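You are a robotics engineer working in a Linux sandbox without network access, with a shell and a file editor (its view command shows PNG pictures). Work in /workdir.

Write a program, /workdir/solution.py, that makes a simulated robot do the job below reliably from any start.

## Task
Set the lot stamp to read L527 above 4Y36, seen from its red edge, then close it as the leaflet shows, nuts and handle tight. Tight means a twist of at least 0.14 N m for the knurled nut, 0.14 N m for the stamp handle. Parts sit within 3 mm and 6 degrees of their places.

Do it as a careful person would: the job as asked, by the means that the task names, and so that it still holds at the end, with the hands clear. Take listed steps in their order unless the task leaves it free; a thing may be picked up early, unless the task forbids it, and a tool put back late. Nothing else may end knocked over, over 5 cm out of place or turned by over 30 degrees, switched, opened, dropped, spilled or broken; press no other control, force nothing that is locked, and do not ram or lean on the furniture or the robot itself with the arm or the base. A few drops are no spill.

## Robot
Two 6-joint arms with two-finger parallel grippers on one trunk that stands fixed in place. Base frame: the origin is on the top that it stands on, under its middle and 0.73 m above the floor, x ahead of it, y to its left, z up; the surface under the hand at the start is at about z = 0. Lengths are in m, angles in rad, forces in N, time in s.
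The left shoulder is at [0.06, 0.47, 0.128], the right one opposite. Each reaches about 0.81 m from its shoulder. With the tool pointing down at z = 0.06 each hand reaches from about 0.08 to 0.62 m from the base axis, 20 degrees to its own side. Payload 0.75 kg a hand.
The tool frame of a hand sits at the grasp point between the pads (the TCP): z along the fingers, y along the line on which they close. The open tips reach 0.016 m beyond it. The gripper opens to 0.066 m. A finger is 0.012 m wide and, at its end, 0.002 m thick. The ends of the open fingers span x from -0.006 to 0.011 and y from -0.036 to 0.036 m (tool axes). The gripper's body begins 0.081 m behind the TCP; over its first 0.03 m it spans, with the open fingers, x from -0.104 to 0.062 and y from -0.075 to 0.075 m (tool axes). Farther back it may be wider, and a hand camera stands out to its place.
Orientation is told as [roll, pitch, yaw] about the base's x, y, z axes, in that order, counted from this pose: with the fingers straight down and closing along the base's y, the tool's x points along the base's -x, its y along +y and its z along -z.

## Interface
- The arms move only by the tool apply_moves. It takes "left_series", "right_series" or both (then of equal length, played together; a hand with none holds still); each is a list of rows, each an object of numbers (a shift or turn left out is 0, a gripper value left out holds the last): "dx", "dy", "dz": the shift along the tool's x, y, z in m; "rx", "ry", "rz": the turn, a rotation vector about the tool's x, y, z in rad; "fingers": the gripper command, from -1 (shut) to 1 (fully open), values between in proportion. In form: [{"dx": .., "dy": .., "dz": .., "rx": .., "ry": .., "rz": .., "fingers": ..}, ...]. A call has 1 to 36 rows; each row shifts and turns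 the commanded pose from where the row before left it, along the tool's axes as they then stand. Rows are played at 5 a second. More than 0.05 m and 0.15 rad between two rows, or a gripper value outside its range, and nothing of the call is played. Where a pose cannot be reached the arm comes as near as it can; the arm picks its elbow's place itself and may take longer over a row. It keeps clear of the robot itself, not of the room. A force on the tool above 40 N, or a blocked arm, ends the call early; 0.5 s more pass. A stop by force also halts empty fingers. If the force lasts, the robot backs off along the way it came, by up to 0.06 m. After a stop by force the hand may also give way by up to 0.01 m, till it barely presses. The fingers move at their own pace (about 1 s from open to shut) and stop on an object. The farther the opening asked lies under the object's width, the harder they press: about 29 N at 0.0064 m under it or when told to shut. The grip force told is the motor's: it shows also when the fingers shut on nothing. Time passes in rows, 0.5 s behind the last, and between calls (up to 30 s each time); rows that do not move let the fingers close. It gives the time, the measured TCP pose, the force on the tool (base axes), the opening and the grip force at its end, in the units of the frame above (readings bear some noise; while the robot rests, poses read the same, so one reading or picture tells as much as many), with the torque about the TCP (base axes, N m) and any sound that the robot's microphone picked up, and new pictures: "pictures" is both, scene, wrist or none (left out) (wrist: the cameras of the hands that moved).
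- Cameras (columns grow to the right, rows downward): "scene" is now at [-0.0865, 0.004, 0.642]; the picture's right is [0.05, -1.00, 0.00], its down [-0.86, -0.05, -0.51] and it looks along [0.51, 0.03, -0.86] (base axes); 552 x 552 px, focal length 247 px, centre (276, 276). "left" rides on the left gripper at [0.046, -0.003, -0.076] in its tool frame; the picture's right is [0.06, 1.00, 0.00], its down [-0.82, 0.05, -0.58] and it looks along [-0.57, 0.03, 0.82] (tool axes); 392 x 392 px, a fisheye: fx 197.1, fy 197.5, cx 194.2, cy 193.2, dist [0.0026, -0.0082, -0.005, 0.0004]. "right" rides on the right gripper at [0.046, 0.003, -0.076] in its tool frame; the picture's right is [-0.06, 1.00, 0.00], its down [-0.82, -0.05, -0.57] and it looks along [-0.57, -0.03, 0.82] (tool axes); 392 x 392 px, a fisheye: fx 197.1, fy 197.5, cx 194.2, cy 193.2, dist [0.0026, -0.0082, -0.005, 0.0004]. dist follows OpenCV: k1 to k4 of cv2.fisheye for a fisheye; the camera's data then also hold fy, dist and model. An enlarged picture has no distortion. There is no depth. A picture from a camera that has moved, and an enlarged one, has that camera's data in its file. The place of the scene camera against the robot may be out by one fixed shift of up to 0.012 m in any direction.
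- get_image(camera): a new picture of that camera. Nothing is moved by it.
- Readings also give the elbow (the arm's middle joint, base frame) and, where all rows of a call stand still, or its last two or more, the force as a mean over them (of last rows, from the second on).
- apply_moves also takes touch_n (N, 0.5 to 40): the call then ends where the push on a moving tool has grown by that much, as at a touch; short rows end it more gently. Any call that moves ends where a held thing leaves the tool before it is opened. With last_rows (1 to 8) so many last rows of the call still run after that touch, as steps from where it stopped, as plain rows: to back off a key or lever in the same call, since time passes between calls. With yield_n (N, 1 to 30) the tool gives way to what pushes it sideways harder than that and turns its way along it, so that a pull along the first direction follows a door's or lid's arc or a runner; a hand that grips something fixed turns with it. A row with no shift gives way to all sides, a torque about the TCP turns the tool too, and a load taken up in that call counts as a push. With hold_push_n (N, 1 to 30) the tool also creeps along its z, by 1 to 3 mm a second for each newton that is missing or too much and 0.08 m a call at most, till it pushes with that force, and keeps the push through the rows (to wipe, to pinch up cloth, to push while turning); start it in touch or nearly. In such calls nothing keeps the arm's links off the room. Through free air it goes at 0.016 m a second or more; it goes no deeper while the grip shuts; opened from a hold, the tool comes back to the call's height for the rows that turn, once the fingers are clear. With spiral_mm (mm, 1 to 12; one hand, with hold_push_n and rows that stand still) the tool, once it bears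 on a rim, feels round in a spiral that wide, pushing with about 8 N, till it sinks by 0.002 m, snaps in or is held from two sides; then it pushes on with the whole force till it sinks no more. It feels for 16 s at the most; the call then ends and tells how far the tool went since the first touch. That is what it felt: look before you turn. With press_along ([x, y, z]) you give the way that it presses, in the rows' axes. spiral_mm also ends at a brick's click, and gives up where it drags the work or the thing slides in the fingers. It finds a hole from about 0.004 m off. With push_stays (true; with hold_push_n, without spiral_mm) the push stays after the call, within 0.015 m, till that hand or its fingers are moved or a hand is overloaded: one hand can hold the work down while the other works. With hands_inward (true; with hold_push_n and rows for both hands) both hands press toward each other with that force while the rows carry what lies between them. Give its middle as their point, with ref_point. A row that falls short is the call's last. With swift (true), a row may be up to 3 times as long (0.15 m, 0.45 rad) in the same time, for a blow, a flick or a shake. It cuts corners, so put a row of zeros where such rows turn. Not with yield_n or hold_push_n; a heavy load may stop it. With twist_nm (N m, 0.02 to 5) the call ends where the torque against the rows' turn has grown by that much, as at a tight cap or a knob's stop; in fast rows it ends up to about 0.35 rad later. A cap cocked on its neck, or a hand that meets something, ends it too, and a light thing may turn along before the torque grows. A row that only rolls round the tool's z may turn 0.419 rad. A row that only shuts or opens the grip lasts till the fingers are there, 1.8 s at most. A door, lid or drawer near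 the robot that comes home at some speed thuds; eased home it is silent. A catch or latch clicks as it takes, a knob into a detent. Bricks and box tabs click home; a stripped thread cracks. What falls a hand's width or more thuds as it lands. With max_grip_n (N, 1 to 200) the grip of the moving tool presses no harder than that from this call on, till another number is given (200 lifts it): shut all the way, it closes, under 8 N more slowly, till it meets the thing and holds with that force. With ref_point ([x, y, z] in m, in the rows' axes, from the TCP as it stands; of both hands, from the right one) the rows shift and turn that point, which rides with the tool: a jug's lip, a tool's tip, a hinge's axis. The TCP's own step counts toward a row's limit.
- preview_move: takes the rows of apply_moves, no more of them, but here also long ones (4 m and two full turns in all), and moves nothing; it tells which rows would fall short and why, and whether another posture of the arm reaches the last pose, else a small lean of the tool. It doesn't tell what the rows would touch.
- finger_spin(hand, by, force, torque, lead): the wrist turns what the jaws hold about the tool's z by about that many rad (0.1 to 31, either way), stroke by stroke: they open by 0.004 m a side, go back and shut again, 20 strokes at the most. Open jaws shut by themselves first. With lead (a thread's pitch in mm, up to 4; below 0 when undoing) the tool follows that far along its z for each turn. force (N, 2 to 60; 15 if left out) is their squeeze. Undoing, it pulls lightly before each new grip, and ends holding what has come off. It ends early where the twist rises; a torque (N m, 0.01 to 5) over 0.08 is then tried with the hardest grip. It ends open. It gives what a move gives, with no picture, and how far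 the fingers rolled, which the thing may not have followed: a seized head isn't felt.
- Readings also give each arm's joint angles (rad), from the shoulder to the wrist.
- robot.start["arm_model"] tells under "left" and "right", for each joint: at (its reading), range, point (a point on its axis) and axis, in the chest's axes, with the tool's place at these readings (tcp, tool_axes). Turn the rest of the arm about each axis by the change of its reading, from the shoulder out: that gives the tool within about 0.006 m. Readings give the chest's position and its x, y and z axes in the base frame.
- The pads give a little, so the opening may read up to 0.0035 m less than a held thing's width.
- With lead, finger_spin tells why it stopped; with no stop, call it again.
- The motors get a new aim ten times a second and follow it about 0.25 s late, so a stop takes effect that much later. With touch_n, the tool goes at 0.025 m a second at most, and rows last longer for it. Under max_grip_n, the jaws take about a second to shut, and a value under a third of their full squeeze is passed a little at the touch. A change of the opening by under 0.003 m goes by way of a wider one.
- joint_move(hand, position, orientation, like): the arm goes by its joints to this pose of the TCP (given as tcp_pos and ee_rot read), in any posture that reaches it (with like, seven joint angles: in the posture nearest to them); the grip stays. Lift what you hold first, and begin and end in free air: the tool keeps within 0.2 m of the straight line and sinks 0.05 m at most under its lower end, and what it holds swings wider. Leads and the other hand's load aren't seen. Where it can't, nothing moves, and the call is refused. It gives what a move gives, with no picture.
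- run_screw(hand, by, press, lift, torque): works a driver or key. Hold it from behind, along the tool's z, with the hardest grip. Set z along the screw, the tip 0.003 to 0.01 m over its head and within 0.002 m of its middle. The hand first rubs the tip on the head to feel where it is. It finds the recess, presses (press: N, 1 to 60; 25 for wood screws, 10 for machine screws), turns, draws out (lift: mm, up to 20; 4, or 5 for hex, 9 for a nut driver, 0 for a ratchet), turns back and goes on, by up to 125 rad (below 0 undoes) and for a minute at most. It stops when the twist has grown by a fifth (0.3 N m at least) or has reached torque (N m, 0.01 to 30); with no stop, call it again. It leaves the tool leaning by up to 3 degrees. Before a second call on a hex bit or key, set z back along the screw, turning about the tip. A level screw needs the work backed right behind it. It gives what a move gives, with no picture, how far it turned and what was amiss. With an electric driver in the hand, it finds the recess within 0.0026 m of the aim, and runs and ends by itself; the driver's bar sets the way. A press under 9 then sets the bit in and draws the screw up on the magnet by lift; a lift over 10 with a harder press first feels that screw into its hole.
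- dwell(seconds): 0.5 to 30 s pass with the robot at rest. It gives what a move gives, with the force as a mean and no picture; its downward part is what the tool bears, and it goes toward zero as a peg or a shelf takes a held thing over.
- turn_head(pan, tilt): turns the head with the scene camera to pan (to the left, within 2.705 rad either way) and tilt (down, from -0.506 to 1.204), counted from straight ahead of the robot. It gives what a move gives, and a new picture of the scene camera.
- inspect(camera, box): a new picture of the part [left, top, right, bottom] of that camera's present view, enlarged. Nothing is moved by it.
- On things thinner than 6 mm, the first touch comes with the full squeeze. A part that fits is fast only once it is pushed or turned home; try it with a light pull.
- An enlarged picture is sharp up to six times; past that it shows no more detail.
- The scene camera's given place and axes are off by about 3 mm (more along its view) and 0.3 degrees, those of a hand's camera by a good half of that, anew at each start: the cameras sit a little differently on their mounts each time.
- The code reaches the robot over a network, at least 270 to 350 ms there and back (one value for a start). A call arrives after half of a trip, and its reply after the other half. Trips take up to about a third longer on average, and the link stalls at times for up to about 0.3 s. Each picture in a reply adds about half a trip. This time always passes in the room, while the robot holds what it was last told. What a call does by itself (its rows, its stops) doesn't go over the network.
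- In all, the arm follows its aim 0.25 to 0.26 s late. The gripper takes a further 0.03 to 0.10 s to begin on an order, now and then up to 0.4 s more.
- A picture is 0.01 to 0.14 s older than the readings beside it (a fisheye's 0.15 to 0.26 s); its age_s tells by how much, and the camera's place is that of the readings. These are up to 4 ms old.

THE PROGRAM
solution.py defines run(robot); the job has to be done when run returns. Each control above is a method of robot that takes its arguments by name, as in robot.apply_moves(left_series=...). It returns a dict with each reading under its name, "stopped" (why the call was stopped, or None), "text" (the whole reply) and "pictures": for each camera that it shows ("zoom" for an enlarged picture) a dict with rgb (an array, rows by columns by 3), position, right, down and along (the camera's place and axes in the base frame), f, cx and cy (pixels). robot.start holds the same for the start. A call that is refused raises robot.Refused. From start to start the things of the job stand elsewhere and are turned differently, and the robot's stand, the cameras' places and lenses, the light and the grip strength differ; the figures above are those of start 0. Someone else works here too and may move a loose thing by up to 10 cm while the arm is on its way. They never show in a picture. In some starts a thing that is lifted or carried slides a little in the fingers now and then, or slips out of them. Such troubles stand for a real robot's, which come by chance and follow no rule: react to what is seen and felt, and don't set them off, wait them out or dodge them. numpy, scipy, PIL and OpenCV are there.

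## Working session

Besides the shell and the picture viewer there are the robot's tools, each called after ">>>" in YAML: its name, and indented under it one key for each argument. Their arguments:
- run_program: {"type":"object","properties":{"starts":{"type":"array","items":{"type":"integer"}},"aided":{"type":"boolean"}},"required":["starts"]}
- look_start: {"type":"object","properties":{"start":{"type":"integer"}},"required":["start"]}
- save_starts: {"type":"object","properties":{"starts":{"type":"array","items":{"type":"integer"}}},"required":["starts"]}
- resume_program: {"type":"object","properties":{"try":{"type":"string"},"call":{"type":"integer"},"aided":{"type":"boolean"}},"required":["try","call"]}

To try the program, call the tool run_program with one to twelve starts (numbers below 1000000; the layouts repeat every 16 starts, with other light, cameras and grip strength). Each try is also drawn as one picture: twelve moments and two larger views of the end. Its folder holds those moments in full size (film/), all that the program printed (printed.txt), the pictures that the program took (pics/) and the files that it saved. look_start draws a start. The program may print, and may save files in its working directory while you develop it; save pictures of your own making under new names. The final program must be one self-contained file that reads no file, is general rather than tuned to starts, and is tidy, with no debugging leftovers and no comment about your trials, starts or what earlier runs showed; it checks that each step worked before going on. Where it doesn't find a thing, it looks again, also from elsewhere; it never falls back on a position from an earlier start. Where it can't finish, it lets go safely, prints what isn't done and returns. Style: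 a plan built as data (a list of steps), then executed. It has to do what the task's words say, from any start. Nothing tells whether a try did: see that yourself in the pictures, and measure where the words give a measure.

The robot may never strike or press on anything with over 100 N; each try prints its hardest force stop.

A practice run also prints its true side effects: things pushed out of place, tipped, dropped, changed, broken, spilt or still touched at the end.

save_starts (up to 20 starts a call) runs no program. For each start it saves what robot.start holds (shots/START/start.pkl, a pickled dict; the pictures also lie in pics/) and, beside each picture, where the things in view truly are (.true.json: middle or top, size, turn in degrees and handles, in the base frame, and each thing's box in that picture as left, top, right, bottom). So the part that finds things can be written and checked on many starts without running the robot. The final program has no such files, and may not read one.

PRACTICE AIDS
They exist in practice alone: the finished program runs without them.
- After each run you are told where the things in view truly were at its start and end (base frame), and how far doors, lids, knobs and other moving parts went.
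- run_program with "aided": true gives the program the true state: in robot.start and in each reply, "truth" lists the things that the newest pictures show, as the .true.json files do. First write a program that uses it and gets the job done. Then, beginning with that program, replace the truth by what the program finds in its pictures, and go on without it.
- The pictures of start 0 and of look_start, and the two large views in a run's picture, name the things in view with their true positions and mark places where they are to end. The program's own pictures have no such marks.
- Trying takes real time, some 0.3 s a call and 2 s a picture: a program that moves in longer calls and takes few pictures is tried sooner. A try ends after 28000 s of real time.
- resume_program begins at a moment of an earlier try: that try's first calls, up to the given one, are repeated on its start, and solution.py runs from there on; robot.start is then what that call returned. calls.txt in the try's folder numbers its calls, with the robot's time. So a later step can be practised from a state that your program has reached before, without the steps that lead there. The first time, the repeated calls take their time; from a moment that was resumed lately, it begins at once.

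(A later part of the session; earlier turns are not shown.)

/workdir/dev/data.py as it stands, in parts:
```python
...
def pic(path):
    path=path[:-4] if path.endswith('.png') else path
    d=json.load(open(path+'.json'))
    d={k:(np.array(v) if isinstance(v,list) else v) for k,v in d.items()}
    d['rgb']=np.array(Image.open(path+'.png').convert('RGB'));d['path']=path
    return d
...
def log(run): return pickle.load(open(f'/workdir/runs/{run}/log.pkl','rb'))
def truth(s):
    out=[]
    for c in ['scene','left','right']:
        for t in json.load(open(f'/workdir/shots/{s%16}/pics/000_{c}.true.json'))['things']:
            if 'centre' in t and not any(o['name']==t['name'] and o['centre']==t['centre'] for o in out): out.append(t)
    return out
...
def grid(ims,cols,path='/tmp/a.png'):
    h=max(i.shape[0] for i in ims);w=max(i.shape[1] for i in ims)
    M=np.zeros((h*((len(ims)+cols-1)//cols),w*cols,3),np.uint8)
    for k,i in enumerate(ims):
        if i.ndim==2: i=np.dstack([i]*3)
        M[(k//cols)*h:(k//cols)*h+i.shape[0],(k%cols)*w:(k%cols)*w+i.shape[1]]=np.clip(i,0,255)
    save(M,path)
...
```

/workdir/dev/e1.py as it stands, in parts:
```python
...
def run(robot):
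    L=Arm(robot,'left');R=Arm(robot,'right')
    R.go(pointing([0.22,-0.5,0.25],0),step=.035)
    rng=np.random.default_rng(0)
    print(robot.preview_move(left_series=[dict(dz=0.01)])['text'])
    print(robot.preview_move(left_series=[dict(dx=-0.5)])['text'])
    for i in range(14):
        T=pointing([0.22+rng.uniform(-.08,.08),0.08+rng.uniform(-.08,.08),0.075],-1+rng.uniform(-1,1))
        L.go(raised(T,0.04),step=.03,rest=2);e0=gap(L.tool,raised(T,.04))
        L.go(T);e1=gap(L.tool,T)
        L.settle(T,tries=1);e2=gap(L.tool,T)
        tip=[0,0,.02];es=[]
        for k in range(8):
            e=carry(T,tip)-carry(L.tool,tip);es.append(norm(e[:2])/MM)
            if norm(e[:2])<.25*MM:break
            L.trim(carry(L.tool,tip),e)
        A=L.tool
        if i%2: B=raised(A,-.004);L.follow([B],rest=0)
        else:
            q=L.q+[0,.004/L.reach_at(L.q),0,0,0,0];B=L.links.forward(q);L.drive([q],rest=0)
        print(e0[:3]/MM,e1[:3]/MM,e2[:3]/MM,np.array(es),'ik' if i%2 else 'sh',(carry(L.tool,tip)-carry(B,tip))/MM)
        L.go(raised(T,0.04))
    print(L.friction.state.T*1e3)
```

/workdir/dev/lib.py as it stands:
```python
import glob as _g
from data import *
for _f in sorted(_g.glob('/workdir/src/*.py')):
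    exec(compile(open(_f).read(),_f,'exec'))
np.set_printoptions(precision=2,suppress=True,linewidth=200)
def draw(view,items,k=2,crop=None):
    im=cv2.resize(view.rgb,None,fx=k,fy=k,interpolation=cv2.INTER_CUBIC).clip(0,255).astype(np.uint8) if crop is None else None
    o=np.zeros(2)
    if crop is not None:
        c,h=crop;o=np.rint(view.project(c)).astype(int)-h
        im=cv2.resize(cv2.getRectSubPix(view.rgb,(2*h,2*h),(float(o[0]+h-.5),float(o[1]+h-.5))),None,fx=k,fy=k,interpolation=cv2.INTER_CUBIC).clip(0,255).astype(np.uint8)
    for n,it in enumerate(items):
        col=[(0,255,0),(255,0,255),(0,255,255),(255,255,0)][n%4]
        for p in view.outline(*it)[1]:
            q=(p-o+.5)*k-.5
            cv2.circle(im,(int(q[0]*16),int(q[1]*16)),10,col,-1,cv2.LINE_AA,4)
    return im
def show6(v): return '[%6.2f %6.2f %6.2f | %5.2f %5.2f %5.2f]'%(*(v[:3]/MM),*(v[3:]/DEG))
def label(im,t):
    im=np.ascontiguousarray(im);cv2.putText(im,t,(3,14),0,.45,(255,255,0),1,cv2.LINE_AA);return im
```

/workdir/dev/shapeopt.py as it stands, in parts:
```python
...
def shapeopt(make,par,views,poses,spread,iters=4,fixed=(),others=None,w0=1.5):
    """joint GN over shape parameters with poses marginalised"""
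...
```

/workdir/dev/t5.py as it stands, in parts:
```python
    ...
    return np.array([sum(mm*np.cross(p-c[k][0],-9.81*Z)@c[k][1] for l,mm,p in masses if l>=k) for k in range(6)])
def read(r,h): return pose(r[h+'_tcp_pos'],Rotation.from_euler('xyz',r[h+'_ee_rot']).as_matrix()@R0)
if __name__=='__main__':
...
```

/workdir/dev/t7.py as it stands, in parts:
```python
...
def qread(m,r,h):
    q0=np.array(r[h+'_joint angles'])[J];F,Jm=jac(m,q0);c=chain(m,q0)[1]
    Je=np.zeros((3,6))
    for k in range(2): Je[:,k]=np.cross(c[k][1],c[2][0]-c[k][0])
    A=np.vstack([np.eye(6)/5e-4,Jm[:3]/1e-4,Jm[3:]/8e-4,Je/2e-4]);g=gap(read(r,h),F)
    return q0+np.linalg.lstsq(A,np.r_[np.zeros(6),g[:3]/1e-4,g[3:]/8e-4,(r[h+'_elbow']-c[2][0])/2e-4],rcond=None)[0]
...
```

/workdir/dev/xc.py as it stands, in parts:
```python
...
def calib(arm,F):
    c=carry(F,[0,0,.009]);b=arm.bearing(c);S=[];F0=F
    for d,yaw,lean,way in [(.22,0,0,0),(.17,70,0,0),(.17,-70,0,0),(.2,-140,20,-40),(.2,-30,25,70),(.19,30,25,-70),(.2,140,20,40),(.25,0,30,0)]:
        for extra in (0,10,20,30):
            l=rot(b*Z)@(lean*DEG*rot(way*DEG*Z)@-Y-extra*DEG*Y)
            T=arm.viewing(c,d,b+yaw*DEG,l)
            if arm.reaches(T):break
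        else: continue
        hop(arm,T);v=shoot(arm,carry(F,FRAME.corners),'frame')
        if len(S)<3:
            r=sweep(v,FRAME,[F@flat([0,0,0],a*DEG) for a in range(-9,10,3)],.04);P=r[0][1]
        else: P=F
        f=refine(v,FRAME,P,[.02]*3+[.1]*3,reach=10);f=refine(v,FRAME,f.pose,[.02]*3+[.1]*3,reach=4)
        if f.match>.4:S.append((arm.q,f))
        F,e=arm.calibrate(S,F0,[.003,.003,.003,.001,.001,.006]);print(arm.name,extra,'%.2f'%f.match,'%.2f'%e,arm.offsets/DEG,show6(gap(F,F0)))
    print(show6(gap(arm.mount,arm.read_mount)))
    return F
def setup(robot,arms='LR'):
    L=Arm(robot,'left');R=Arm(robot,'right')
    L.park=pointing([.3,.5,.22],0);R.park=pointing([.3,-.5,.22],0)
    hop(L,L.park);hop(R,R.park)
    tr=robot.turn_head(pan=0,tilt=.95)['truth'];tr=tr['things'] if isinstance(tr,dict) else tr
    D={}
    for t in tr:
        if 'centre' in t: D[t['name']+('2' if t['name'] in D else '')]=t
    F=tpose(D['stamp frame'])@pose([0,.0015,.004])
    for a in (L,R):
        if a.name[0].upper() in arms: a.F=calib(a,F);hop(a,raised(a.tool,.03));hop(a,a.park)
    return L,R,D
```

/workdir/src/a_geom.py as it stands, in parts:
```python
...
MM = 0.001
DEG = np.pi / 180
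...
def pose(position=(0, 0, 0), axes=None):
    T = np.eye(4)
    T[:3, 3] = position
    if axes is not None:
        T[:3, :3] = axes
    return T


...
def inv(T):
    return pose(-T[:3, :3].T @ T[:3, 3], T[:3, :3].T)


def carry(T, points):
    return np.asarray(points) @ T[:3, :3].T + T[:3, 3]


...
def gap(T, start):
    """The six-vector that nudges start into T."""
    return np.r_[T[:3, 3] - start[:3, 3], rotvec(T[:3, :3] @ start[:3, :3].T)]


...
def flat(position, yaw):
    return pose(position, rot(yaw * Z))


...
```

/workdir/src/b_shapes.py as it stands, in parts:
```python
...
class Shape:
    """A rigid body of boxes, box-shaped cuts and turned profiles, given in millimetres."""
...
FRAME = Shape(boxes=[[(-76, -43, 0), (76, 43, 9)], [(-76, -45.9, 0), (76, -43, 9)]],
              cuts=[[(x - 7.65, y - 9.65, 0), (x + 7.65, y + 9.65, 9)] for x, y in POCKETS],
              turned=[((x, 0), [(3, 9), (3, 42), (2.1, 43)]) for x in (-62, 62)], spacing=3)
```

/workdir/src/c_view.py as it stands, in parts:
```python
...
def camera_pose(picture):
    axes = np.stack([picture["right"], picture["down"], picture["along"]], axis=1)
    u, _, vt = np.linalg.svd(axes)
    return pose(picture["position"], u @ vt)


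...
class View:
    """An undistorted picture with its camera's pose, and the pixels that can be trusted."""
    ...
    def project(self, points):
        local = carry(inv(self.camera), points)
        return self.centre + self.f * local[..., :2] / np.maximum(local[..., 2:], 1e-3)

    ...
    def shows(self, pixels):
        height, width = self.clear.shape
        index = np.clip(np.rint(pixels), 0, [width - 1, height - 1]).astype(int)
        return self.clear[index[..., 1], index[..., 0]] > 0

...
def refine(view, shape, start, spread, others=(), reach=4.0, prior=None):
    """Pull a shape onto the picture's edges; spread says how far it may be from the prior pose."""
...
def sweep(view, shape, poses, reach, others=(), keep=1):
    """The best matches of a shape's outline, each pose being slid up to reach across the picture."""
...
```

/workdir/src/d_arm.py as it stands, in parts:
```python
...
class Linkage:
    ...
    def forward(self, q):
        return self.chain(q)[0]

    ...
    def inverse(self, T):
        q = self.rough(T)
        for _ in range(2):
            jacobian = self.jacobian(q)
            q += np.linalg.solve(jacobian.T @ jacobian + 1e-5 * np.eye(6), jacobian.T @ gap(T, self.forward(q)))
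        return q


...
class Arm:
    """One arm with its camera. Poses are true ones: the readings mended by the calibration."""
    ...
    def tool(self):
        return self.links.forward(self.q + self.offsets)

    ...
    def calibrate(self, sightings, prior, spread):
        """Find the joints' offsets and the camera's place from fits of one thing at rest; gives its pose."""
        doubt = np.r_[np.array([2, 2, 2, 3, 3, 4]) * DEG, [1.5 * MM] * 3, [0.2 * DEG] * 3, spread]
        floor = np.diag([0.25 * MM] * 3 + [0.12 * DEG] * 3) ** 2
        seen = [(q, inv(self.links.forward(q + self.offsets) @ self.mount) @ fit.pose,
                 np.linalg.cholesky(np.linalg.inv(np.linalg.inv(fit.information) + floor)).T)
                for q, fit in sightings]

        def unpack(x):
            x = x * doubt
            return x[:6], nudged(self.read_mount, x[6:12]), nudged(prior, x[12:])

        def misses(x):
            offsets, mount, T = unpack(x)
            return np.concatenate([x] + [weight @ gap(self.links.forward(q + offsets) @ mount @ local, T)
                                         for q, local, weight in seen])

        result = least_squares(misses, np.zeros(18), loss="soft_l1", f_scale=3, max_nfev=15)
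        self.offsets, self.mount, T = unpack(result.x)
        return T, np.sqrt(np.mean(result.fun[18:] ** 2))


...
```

View /workdir/runs/010_start13/film.png

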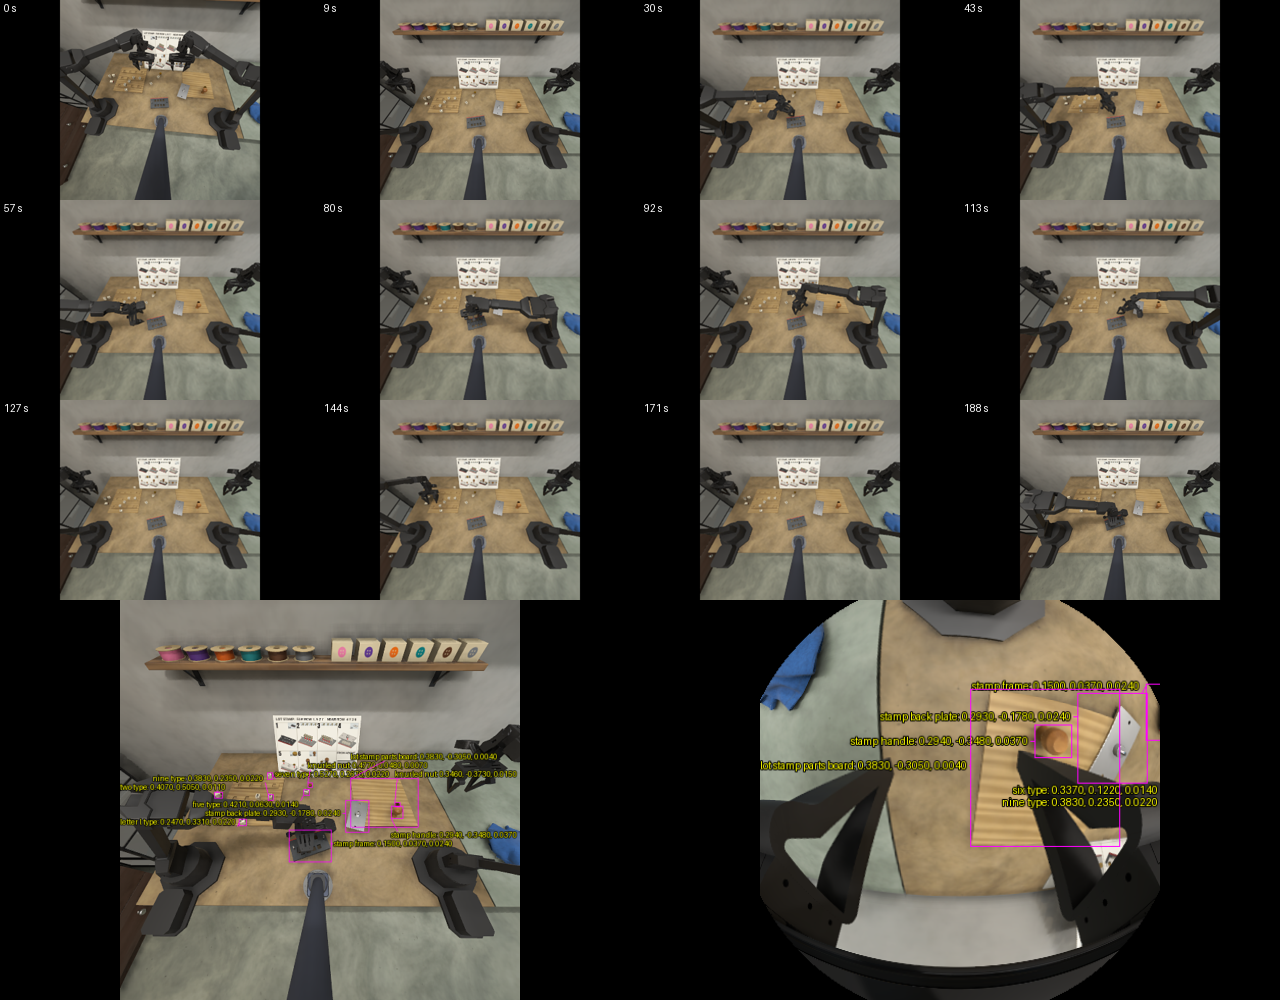

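```bash
cd /workdir && python3 - <<'E'
s=open('src/d_arm.py').read()
s=s.replace('''        seen = [(q, inv(self.links.forward(q + self.offsets) @ self.mount) @ fit.pose,
                 np.linalg.cholesky(np.linalg.inv(np.linalg.inv(fit.information) + floor)).T)
                for q, fit in sightings]
''','''        seen = [(q, inv(camera) @ fit.pose,
                 np.linalg.cholesky(np.linalg.inv(np.linalg.inv(fit.information) + floor)).T)
                for q, camera, fit in sightings]
''')
open('src/d_arm.py','w').write(s)
s=open('dev/xc.py').read()
s=s.replace("S.append((arm.q,f))","S.append((arm.q,v.camera,f))")
open('dev/xc.py','w').write(s)
E
cat >> dev/lib.py <<'E'
class Fake:
    def __init__(s,L): s.start=L[0][2]
def notes(run):
    L=log(run);P={int(os.path.basename(p).split('_')[0]):p for p in glob.glob(f'/workdir/runs/{run}/pics/*_zoom.png')}
    return L,[dict(k,file=P.get(k['n'])) for n,k,r in L if n=='note']
E
cd dev; cat > t10.py <<'E'
from lib import *
import time
out={}
for s in (13,14):
    L,N=notes('010_start%d'%s);A={h:Arm(Fake(L),h) for h in('left','right')}
    t=truth(s)[0];F0=flat([*t['centre'][:2],0],t['yaw']*DEG)@pose([0,.0015,.004])
    def view(k):
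        a=A[k['arm']];p=pic(k['file']);a.q=a.links.inverse(camera_pose(p)@inv(a.read_mount));return View(p,a.tool@a.mount,1.)
    for h,a in A.items():
        S=[];F=F0
        for k in N:
            if k['tag']=='frame' and k['arm']==h:
                v=view(k);t0=time.time()
                P=sweep(v,FRAME,[F@flat([0,0,0],a*DEG) for a in range(-9,10,3)],.04)[0][1] if len(S)<3 else F
                f=refine(v,FRAME,P,[.02]*3+[.1]*3,reach=10);f=refine(v,FRAME,f.pose,[.02]*3+[.1]*3,reach=4)
                d=gap(f.pose,F)
                if f.match>.4:S.append((a.q,v.camera,f))
                t1=time.time();F,e=a.calibrate(S,F0,[.003,.003,.003,.001,.001,.006]);print(s,h,'%.2f'%f.match,show6(d),'%.2f'%e,a.offsets/DEG,gap(F,F0)[:3]/MM,'%.1f %.1f'%(t1-t0,time.time()-t1))
        print(show6(gap(a.mount,a.read_mount)))
    for k in N:
        if 'arm' in k: v=view(k);k['cam']=v.camera;k['tool']=A[k['arm']].tool
    out[s]=N
pickle.dump(out,open('/tmp/n10.pkl','wb'))
E
python3 t10.py
```

```text
Traceback (most recent call last):
  File "/workdir/dev/t10.py", line 13, in <module>
    v=view(k);t0=time.time()
  File "/workdir/dev/t10.py", line 8, in view
    a=A[k['arm']];p=pic(k['file']);a.q=a.links.inverse(camera_pose(p)@inv(a.read_mount));return View(p,a.tool@a.mount,1.)
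                    ~~~^^^^^^^^^^^
  File "/workdir/dev/data.py", line 4, in pic
    path=path[:-4] if path.endswith('.png') else path
                      ^^^^^^^^^^^^^
AttributeError: 'NoneType' object has no attribute 'endswith'
```

```bash
cd /workdir; ls runs/010_start13/pics | grep png | tr '\n' ' '; head -8 runs/010_start13/calls.txt; ls runs/010_start14/pics | grep -c zoom.png;  grep -c inspect runs/010_start14/calls.txt
```

```text
000_left.png 000_right.png 000_scene.png 004_scene.png 007_zoom.png 009_zoom.png 012_zoom.png 015_zoom.png 018_zoom.png 021_zoom.png 024_zoom.png 027_zoom.png 033_zoom.png 035_zoom.png 038_zoom.png 041_zoom.png 044_zoom.png 047_zoom.png 051_zoom.png 055_zoom.png 062_zoom.png 063_zoom.png 067_zoom.png 068_zoom.png 071_zoom.png 072_zoom.png 076_zoom.png 077_zoom.png 083_zoom.png 084_zoom.png 087_zoom.png 088_zoom.png 092_zoom.png 093_zoom.png 096_zoom.png 097_zoom.png 101_zoom.png 103_zoom.png 106_zoom.png 1 3.1 s apply_moves
2 7.3 s apply_moves
3 8.8 s turn_head
4 13.9 s apply_moves
5 14.2 s inspect
6 18.2 s apply_moves
7 18.6 s inspect
8 24.6 s apply_moves
103
103
```

```bash
cd /workdir/dev && python3 - <<'E'
s=open('lib.py').read()
s=s[:s.index('def notes')]+'''def notes(run):
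    L=log(run);P=iter(sorted(glob.glob(f'/workdir/runs/{run}/pics/*_zoom.png'),key=lambda p:int(os.path.basename(p).split('_')[0])));out=[];f=None
    for n,k,r in L:
        if n=='inspect':f=next(P,None);r['file']=f
        if n=='note':out.append(dict(k,file=f))
    return L,out
'''
open('lib.py','w').write(s)
E
python3 t10.py
```

```text
13 left 0.78 [ -2.79  -4.28   2.91 | -1.08  0.57  0.53] 0.03 [ 0.12  0.39 -0.   -0.76  0.52 -0.32] [-0.03  0.24 -0.07] 0.3 0.1
13 left 0.75 [ -0.48  -0.92  -0.56 |  0.10  0.41 -0.03] 0.39 [ 0.17  0.15  0.48 -0.85  0.25 -0.25] [ 0.03  0.46 -0.66] 0.3 0.2
13 left 0.85 [ -0.70   0.66   0.74 |  0.20 -0.31 -0.09] 0.57 [-0.11  0.45 -0.02 -0.52  0.43 -0.65] [ 0.85 -0.6  -0.27] 0.3 0.3
13 left 0.78 [ -0.48   1.10  -0.52 |  0.35  0.02 -0.09] 0.57 [-0.13  0.67 -0.43 -0.39  0.54 -0.64] [ 0.7  -2.16 -0.81] 0.1 0.2
13 left 0.71 [ -1.16  -1.25   1.25 | -0.04  0.06 -0.05] 0.71 [-0.3   0.09  0.3  -0.02  0.39 -0.84] [-0.45  0.29 -0.17] 0.1 0.3
13 left 0.72 [ -0.86   0.05  -0.33 |  0.35  0.29 -0.20] 0.76 [-0.46  0.14  0.15  0.08  0.44 -1.1 ] [ 0.41 -0.2   0.27] 0.1 0.3
13 left 0.70 [ -7.17  -5.09  -0.33 | -0.29  0.49  6.13] 8.04 [-0.74  0.17  0.37  0.16  0.35 -1.7 ] [ 1.51  0.67 -1.99] 0.1 0.3
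13 left 0.19 [ -0.75  -5.83  -3.25 | -2.67 -1.04  0.95] 8.04 [-0.74  0.17  0.37  0.16  0.35 -1.7 ] [ 1.51  0.67 -1.99] 0.1 0.3
[ -0.78  -0.64   1.72 | -0.25 -0.14  0.01]
13 right 0.45 [ -9.17   3.36  -0.99 | -1.28  2.10  5.00] 0.46 [-0.43 -0.68  0.79 -0.92 -0.44  4.52] [0.37 1.15 0.44] 0.2 0.1
13 right 0.84 [  2.50 -20.85   1.85 | -1.61  1.29 -0.15] 1.08 [ 1.34  0.42 -1.77 -1.19  0.6   5.92] [1.62 0.54 4.45] 0.2 0.1
13 right 0.76 [-13.80 -26.28   0.17 | -2.07  1.23 -0.12] 14.40 [ 1.14  1.21 -6.54 -2.15  3.48  6.46] [-2.04 -0.92 20.33] 0.2 0.2
13 right 0.30 [ -2.55   5.90   1.73 |  1.61  0.81 -0.80] 14.40 [ 1.14  1.21 -6.54 -2.15  3.48  6.46] [-2.04 -0.92 20.33] 0.1 0.2
13 right 0.76 [ -0.57  -1.23  -1.34 | -2.23  2.08  3.48] 14.89 [ 0.11 -0.06 -1.3  -1.59 -1.1   4.93] [ 3.87 -5.08  3.19] 0.1 0.2
13 right 0.77 [  5.57   0.02   1.50 |  2.64 -0.41  0.14] 13.97 [ 0.22  0.66 -1.32 -1.46 -1.47  4.79] [ 2.87 -4.4   0.41] 0.1 0.3
13 right 0.36 [ -2.36   1.89  -1.33 |  5.93  8.89  0.10] 13.97 [ 0.22  0.66 -1.32 -1.46 -1.47  4.79] [ 2.87 -4.4   0.41] 0.1 0.3
13 right 0.74 [  3.83   0.46   0.04 |  0.62  2.40  0.58] 12.84 [-3.31  0.4  -0.75 -1.52 -1.78  0.24] [ 34.61 -12.78   0.55] 0.1 0.3
[  0.24   1.95  -0.63 |  0.17  0.12 -0.02]
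14 left 0.76 [  1.06   1.55   3.87 | -0.62 -0.09 -3.46] 0.11 [ 0.18  0.79 -0.47 -0.09  0.19  3.61] [-0.04  0.85 -0.18] 0.2 0.1
14 left 0.75 [ -1.55  -1.75  -0.29 |  0.67 -0.31 -0.03] 0.46 [-0.14  0.25  0.38  0.3  -0.41  3.25] [ 0.21  0.03 -0.2 ] 0.2 0.1
14 left 0.79 [  0.79   0.77   0.92 |  0.20  0.41  0.06] 0.63 [ 0.02  0.53 -0.36  0.23  0.    3.45] [ 0.53 -1.93  1.16] 0.2 0.2
14 left 0.72 [  0.19   0.81  -0.05 | -0.14  0.35  0.21] 0.60 [-0.04  0.6  -0.79  0.17  0.37  3.27] [ 1.54 -2.09  1.66] 0.1 0.3
14 left 0.80 [ -1.02  -0.61   0.47 | -0.17  0.23 -0.00] 0.62 [-0.17  0.3  -0.41  0.27  0.33  3.06] [ 1.42 -0.51  1.43] 0.1 0.3
14 left 0.74 [  0.22   0.43   0.43 |  0.43  0.43 -0.24] 0.65 [-0.31  0.17 -0.34  0.27  0.29  2.79] [ 2.53 -0.03  1.86] 0.1 0.4
14 left 0.78 [ -0.33  -0.30  -0.43 | -0.12  0.17 -0.08] 0.66 [-0.31  0.25 -0.44  0.26  0.36  2.81] [ 2.59 -0.28  1.54] 0.1 0.4
14 left 0.75 [ -0.27  -0.15  -0.24 |  0.13  0.19 -0.10] 0.65 [-0.31  0.23 -0.44  0.27  0.33  2.84] [ 2.57 -0.48  1.53] 0.1 0.5
[ -2.23  -0.68   2.83 | -0.11 -0.01  0.01]
14 right 0.74 [  3.33 -15.34  -0.35 | -1.46  1.37 -1.59] 0.06 [ 1.37  0.28 -0.57 -0.77 -1.58 -0.24] [ 0.13 -0.62 -0.  ] 0.3 0.1
14 right 0.69 [ -0.23   1.76   0.83 | -0.15  0.41 -0.07] 0.48 [ 1.36  0.19 -0.27 -0.97 -1.98 -0.26] [ 0.39  0.29 -0.28] 0.2 0.2
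14 right 0.73 [  0.54  -0.31  -1.05 |  0.08  0.13  0.02] 0.72 [ 1.3   0.34 -0.45 -0.98 -1.97 -0.41] [ 1.25  0.41 -1.16] 0.3 0.2
14 right 0.79 [  0.27  -0.58  -0.32 | -0.29 -0.02 -0.13] 0.63 [ 1.39  0.47 -0.51 -1.02 -2.12 -0.26] [ 1.03  1.38 -1.92] 0.1 0.2
14 right 0.72 [ -1.28   0.11  -0.20 | -1.00  0.73  0.25] 0.73 [ 1.12  0.68 -0.91 -1.   -2.12 -0.8 ] [ 3.7   2.33 -0.98] 0.1 0.3
14 right 0.74 [ -0.10   0.35  -0.80 | -0.25 -0.11 -0.05] 0.76 [ 1.11  0.6  -0.83 -1.   -2.15 -0.8 ] [ 3.7   2.25 -0.97] 0.1 0.3
14 right 0.70 [ -0.53   0.36  -0.32 | -0.21  0.68  0.17] 0.74 [ 1.03  0.53 -0.73 -1.01 -2.28 -0.96] [ 4.48  2.21 -0.86] 0.1 0.3
14 right 0.67 [  0.57  -0.43  -0.20 | -0.38  0.06 -0.01] 0.78 [ 1.07  0.51 -0.77 -1.03 -2.28 -0.9 ] [ 4.41  2.55 -0.6 ] 0.1 0.3
[  0.09   1.16  -0.57 | -0.12  0.05 -0.02]
```

```bash
cd /workdir/dev && cat > t11.py <<'E'
from lib import *
L,N=notes('010_start13');last=None
for n,k,r in L:
    tr=r.get('truth')
    if tr:
        tr=tr['things'] if isinstance(tr,dict) else tr
        f=[(t['centre'],t['yaw']) for t in tr if t['name']=='stamp frame']
        if f and f[0]!=last: last=f[0];print('   frame',r['n'],n,last)
    if n=='apply_moves' and 12<r['n']<36:
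        h='left' if 'left_series' in k else 'right';print(r['n'],h,np.round(r[h+'_tcp_pos'],3).tolist(),np.array(r[h+'_force']),np.array(r[h+'_joint angles']),r['text'][:60].replace('\n','|'))
E
python3 t11.py
```

```text
   frame 0 start ([0.157, 0.027, 0.024], 99.0)
14 left [0.219, 0.064, 0.074] [ 4.6 -7.7 -0.8] [ 1.01  0.29  0.    1.78  0.51  1.01 -0.01] time: 42.5|left_tcp_pos: [0.2189, 0.0638, 0.0744]|left_ee_ro
   frame 16 apply_moves ([0.15, 0.022, 0.024], 105.0)
16 left [0.135, 0.052, 0.082] [ 1.3 -7.9 -0.6] [ 1.49  0.18  0.    1.87 -0.26  0.87  2.7 ] time: 49.6|left_tcp_pos: [0.1349, 0.0518, 0.0818]|left_ee_ro
18 left [0.151, 0.116, 0.122] [ 1.1 -7.7 -0.2] [ 1.31 -0.21  0.    2.27  0.04  0.53 -0.06] time: 56.8|left_tcp_pos: [0.1509, 0.1156, 0.122]|left_ee_rot
20 left [0.15, 0.111, 0.151] [ 0.8 -0.4 -5.1] [ 1.31 -0.24  0.    2.19  0.04  0.64 -0.06] time: 59.4|left_tcp_pos: [0.1501, 0.1111, 0.1508]|left_ee_ro
21 left [0.317, 0.506, 0.18] [ 0.4 -1.2 -5. ] [-0.22 -0.34  0.    2.08  0.11  1.37 -0.26] time: 63.6|left_tcp_pos: [0.3171, 0.506, 0.1803]|left_ee_rot
22 right [0.147, 0.027, 0.158] [ -2.3 -14.2  -3.7] [ 1.4   0.53  0.    1.03 -0.01  1.57  0.02] time: 69.1|left_tcp_pos: [0.3176, 0.5061, 0.1819]|left_ee_ro
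24 right [0.14, 0.039, 0.102] [0.7 2.8 3.4] [ 1.41  0.6   0.    1.1   0.02  1.44 -1.28] time: 73.7|left_tcp_pos: [0.3177, 0.5062, 0.1825]|left_ee_ro
26 right [0.166, 0.036, 0.1] [-0.3 -1.6  1.7] [1.36 0.61 0.   1.09 0.02 1.44 1.1 ] time: 80.2|left_tcp_pos: [0.3177, 0.5063, 0.1834]|left_ee_ro
28 right [0.138, -0.032, 0.112] [ 1.1 11.8 -0.2] [ 1.49  0.22  0.    1.71 -0.25  1.04  2.57] time: 85.2|left_tcp_pos: [0.3176, 0.5063, 0.1838]|left_ee_ro
30 right [0.206, 0.004, 0.119] [ -5.2 -10.1  -0.9] [ 1.07  0.5   0.    1.3   0.52  1.38 -0.02] time: 92.1|left_tcp_pos: [0.3176, 0.5062, 0.1843]|left_ee_ro
32 right [0.119, 0.01, 0.087] [  1.  -12.1  -1.3] [ 1.6   0.53  0.    1.32 -0.38  1.37 -0.31] time: 97.9|left_tcp_pos: [0.3175, 0.5062, 0.1845]|left_ee_ro
34 right [0.146, -0.005, 0.089] [ 3.1 11.4 -0.8] [1.27 0.3  0.   1.69 0.36 0.93 1.74] time: 107.0|left_tcp_pos: [0.3177, 0.5062, 0.1849]|left_ee_r
35 right [0.204, -0.016, 0.116] [ 4.9  8.5 -0.7] [1.08 0.18 0.   1.9  0.79 0.67 2.87] time: 112.4|left_tcp_pos: [0.3177, 0.5061, 0.185]|left_ee_ro
   frame 79 apply_moves ([0.147, 0.037, 0.024], 104.0)
   frame 81 apply_moves ([0.144, 0.033, 0.026], 111.0)
   frame 83 apply_moves ([0.154, 0.038, 0.03], 110.0)
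```

```bash
cd /workdir/dev && cat > t12.py <<'E'
from lib import *
N=pickle.load(open('/tmp/n10.pkl','rb'))[14]
print([(i,k['tag'][:9]) for i,k in enumerate(N) if i==0 or k['tag']!=N[i-1]['tag']][16:])
def g(tag,idx): 
    K=[k for k in N if k['tag']==tag];return [cv2.resize(pic(K[i]['file'])['rgb'],(300,300),interpolation=cv2.INTER_AREA) for i in idx if i<len(K)]
grid(g('stamp frame',[1,2,3])+g('five type',[1,2])+g('knurled nut',[0,1,2])+g('stamp handle',[0,2])+g('stamp back plate',[1,2,3])+g('hand',[0,1])+g('fingers',[0,1,3])+g('tips',[0,1]),5)
E
python3 t12.py
```

```text
[(31, 'tips'), (32, 'stamp fra'), (36, 'two type'), (40, 'three typ'), (43, 'four type'), (48, 'five type'), (53, 'six type'), (58, 'seven typ'), (63, 'letter l '), (68, 'letter y '), (73, 'letter m '), (78, 'eight typ'), (83, 'stamp bac'), (88, 'knurled n'), (92, 'knurled n'), (96, 'stamp han'), (101, 'hand')]
```

View /tmp/a.png

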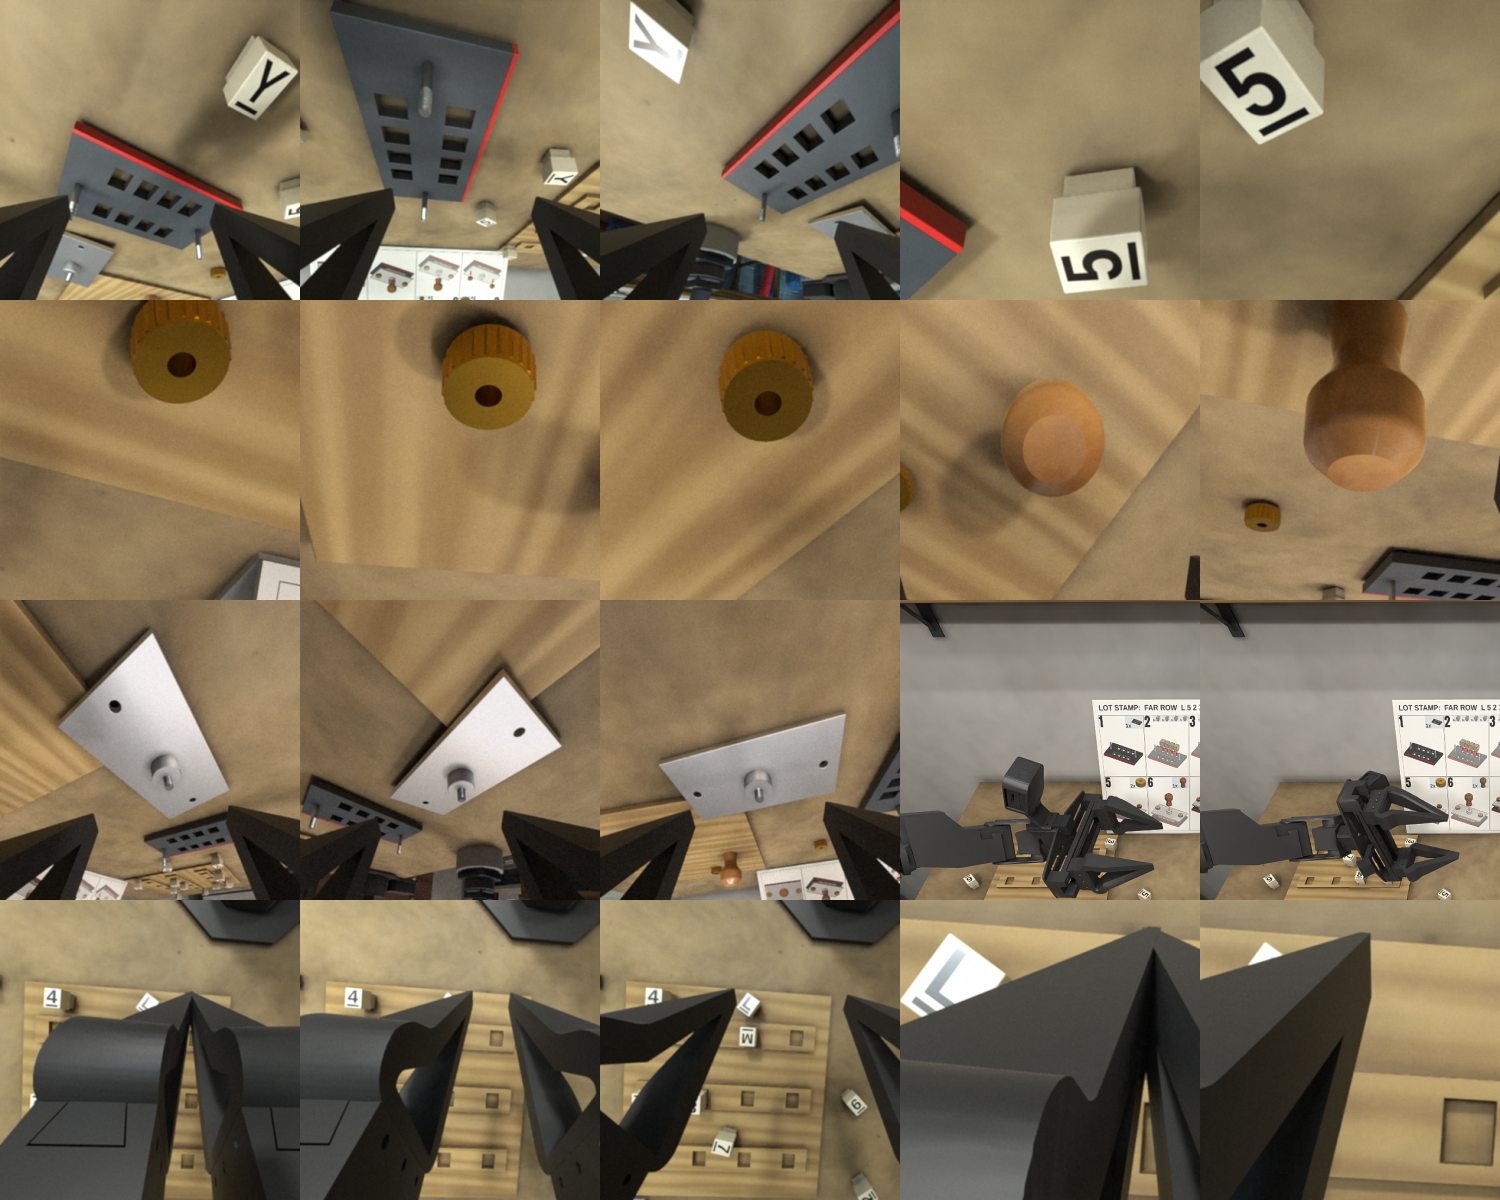

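```bash
cd /workdir/dev && cat > t12.py <<'E'
from lib import *
N=pickle.load(open('/tmp/n10.pkl','rb'))[14]
ims=[]
def mark(im,v,T,P,k,o=(0,0),col=(0,255,0)):
    for p in P:
        q=(v.project(carry(T,np.array(p)*MM))-o+.5)*k-.5;cv2.circle(im,tuple(int(x) for x in q),2,col,-1)
for i,k in enumerate([k for k in N if k['tag']=='fingers'][:4]+[k for k in N if k['tag']=='tips'][:2]):
    v=View(pic(k['file']),k['cam']);im=draw(v,[],1.3);im=(255*(im/255.)**.6).astype(np.uint8);h=k['opening']/2/MM
    mark(im,v,k['tool'],[(x,s*h,z) for x in(-6,6) for s in(-1,1) for z in(16,0,-20,-40)],1.3)
    for t in range(0,392,50):cv2.putText(im,str(t),(int(t*1.3),10),0,.35,(255,0,0));cv2.putText(im,str(t),(0,int(t*1.3)),0,.35,(255,0,0))
    ims.append(im);print(h)
grid(ims,3)
E
python3 t12.py
```

```text
0.0
11.0
20.0
33.050000000000004
0.0
11.0
```

View /tmp/a.png

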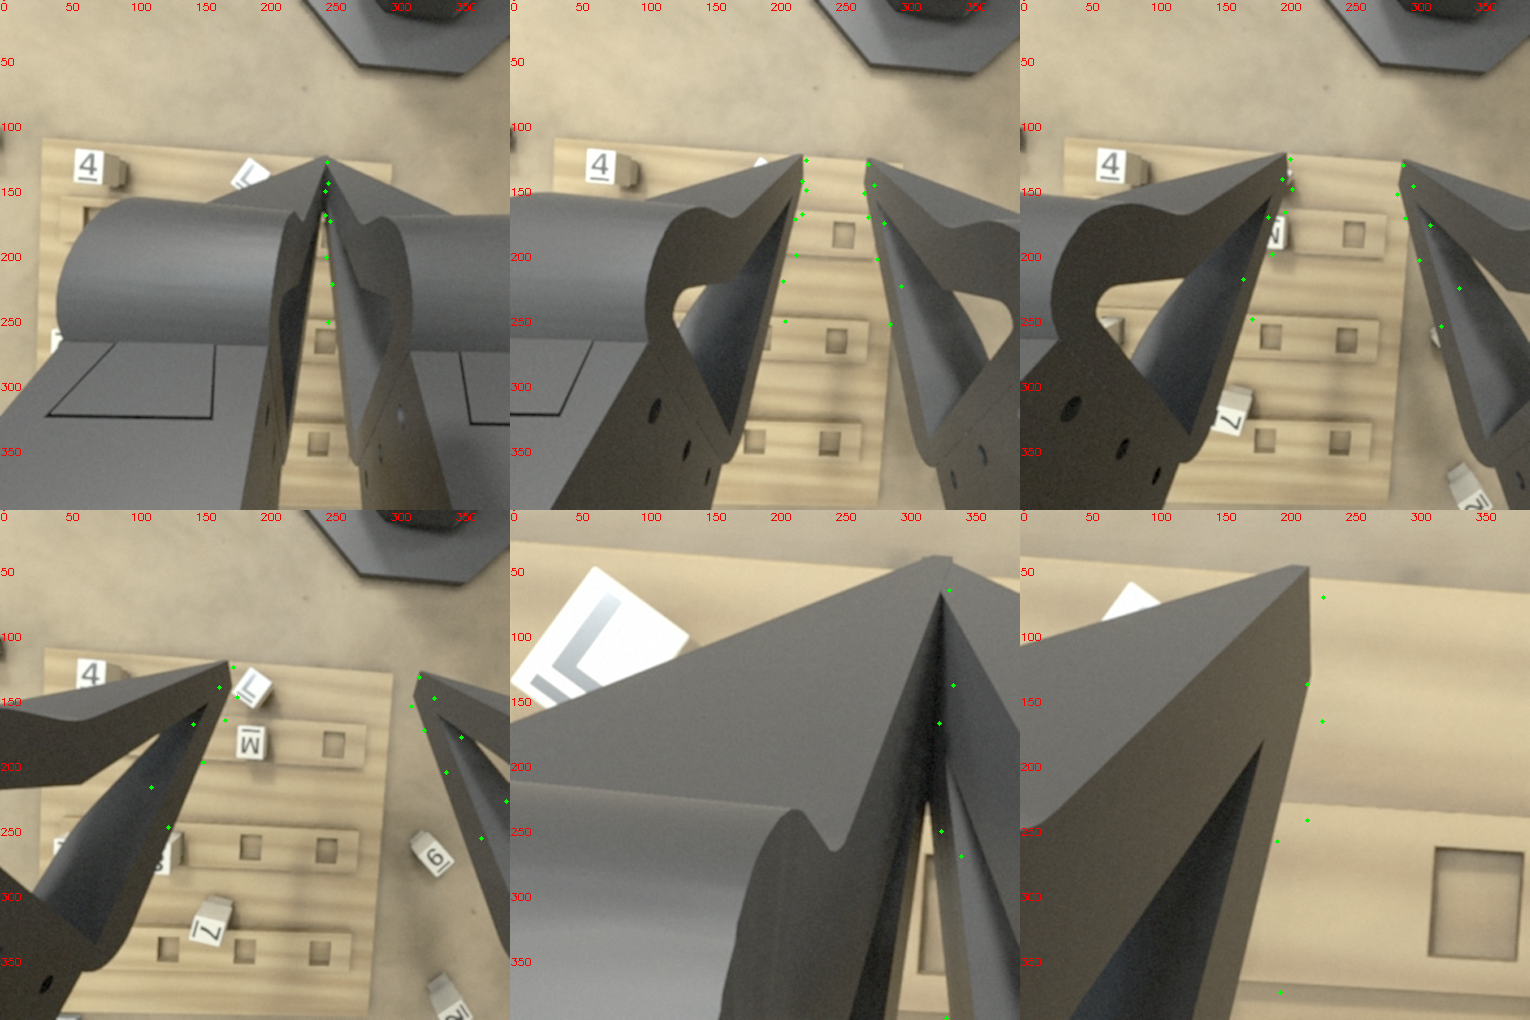

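```bash
cd /workdir/dev && cat > t13.py <<'E'
from lib import *
from shapeopt import shapeopt
N=pickle.load(open('/tmp/n10.pkl','rb'))[14]
K=[k for k in N if k['tag']=='fingers'][:4];V=[View(pic(k['file']),inv(k['tool'])@k['cam']) for k in K];H=[k['opening']/2 for k in K]
O=np.array([(0,0),(510,0),(1020,0),(0,510)])
obs=dict(A=[(1,-1,802,155),(2,-1,1287,152),(3,-1,227,660),(1,1,868,157),(2,1,1403,159),(3,1,420,671)],
B=[(1,-1,803,177),(3,-1,231,686),(1,1,864,182),(3,1,413,694)],
C=[(1,-1,735,460),(2,-1,1198,455),(3,-1,103,967),(1,1,925,464),(2,1,1478,462)],
D=[(1,-1,793,195),(2,-1,1272,195),(3,-1,210,703),(1,1,877,201),(2,1,1418,204),(3,1,438,713)],
E=[(1,-1,735,219),(2,-1,1185,214),(3,-1,78,720),(1,1,937,226),(2,1,1500,228)],
F=[(0,-1,296,212),(1,-1,700,208),(2,-1,1125,204),(0,1,375,217),(1,1,985,221)])
for n,o in obs.items():
    f=lambda x:np.concatenate([V[i].project(np.array([x[0]*MM,s*(H[i]+x[1]*MM)+x[3]*MM,x[2]*MM]))-((np.array([u,v])-O[i]+.5)/1.3-.5) for i,s,u,v in o])
    r=least_squares(f,np.zeros(4));print(n,r.x,np.abs(r.fun).max())
def mkt(bx,by,fx,fy,h,H): return Shape(boxes=[[(-bx,-by,h),(bx,by,H)],[(-fx,-fy,1),(fx,fy,h)]],spacing=1.5)
par=dict(bx=9,by=11,fx=7,fy=9,h=12,H=28);S=mkt(**par);views=[];poses=[];tags=[]
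for k in N:
    if 'type' in k['tag'] and k['tag'][:8] not in('letter m','eight ty'):
        v=View(pic(k['file']),k['cam'],1.2);t=k['t'];T=flat([*t['centre'][:2],t['foot_top_z'][0]+.001],t['yaw']*DEG)
        if not v.shows(v.project(carry(T,S.corners))).all():continue
        r=sweep(v,S,[T],.006);f=refine(v,S,r[0][1],[.003]*3+[.005,.005,.05],reach=8)
        print(k['tag'][:8],'%.2f %.2f'%(r[0][0],f.match),show6(gap(f.pose,T)));views.append(v);poses.append(f.pose)
par=shapeopt(mkt,par,views,poses,[.003]*3+[.003,.003,.05],iters=5,fixed=('by','H'))
grid([draw(v,[(mkt(**par),T)],1.3,(carry(T,S.middle),115)) for v,T in list(zip(views,poses))[:15]],5)
E
python3 t13.py
```

```text
A [ 8.77  0.29 15.09 -1.05] 0.8725105293752904
B [-0.37  0.15 14.87 -1.09] 0.8951464982184234
C [-22.14   6.82 -58.43  -0.67] 2.294698540228751
D [ 2.05  2.13 -2.47 -0.66] 1.4324274873213483
E [ 19.79   4.89 -39.5   -2.15] 1.5280029714601824
F [ 28.3    4.32 -49.98  -1.91] 1.0787310993791834
two type 0.53 0.61 [  1.90   0.84  -1.44 |  0.06 -0.18 -0.32]
three ty 0.64 0.68 [  1.96  -0.08  -0.99 |  0.10 -0.01  0.26]
five typ 0.73 0.89 [  2.09  -0.78  -0.86 | -0.10 -0.06  0.40]
five typ 0.58 0.63 [  2.36  -1.34  -0.30 |  0.07 -0.03  0.27]
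0.705 {'bx': 9.02, 'by': 11, 'fx': 6.97, 'fy': 8.95, 'h': 12.84, 'H': 28}
0.737 {'bx': 9.05, 'by': 11, 'fx': 7.31, 'fy': 8.96, 'h': 12.69, 'H': 28}
0.738 {'bx': 9.05, 'by': 11, 'fx': 7.31, 'fy': 8.96, 'h': 12.69, 'H': 28}
sd {'bx': 0.03, 'fx': 0.08, 'fy': 0.04, 'h': 0.08}
```

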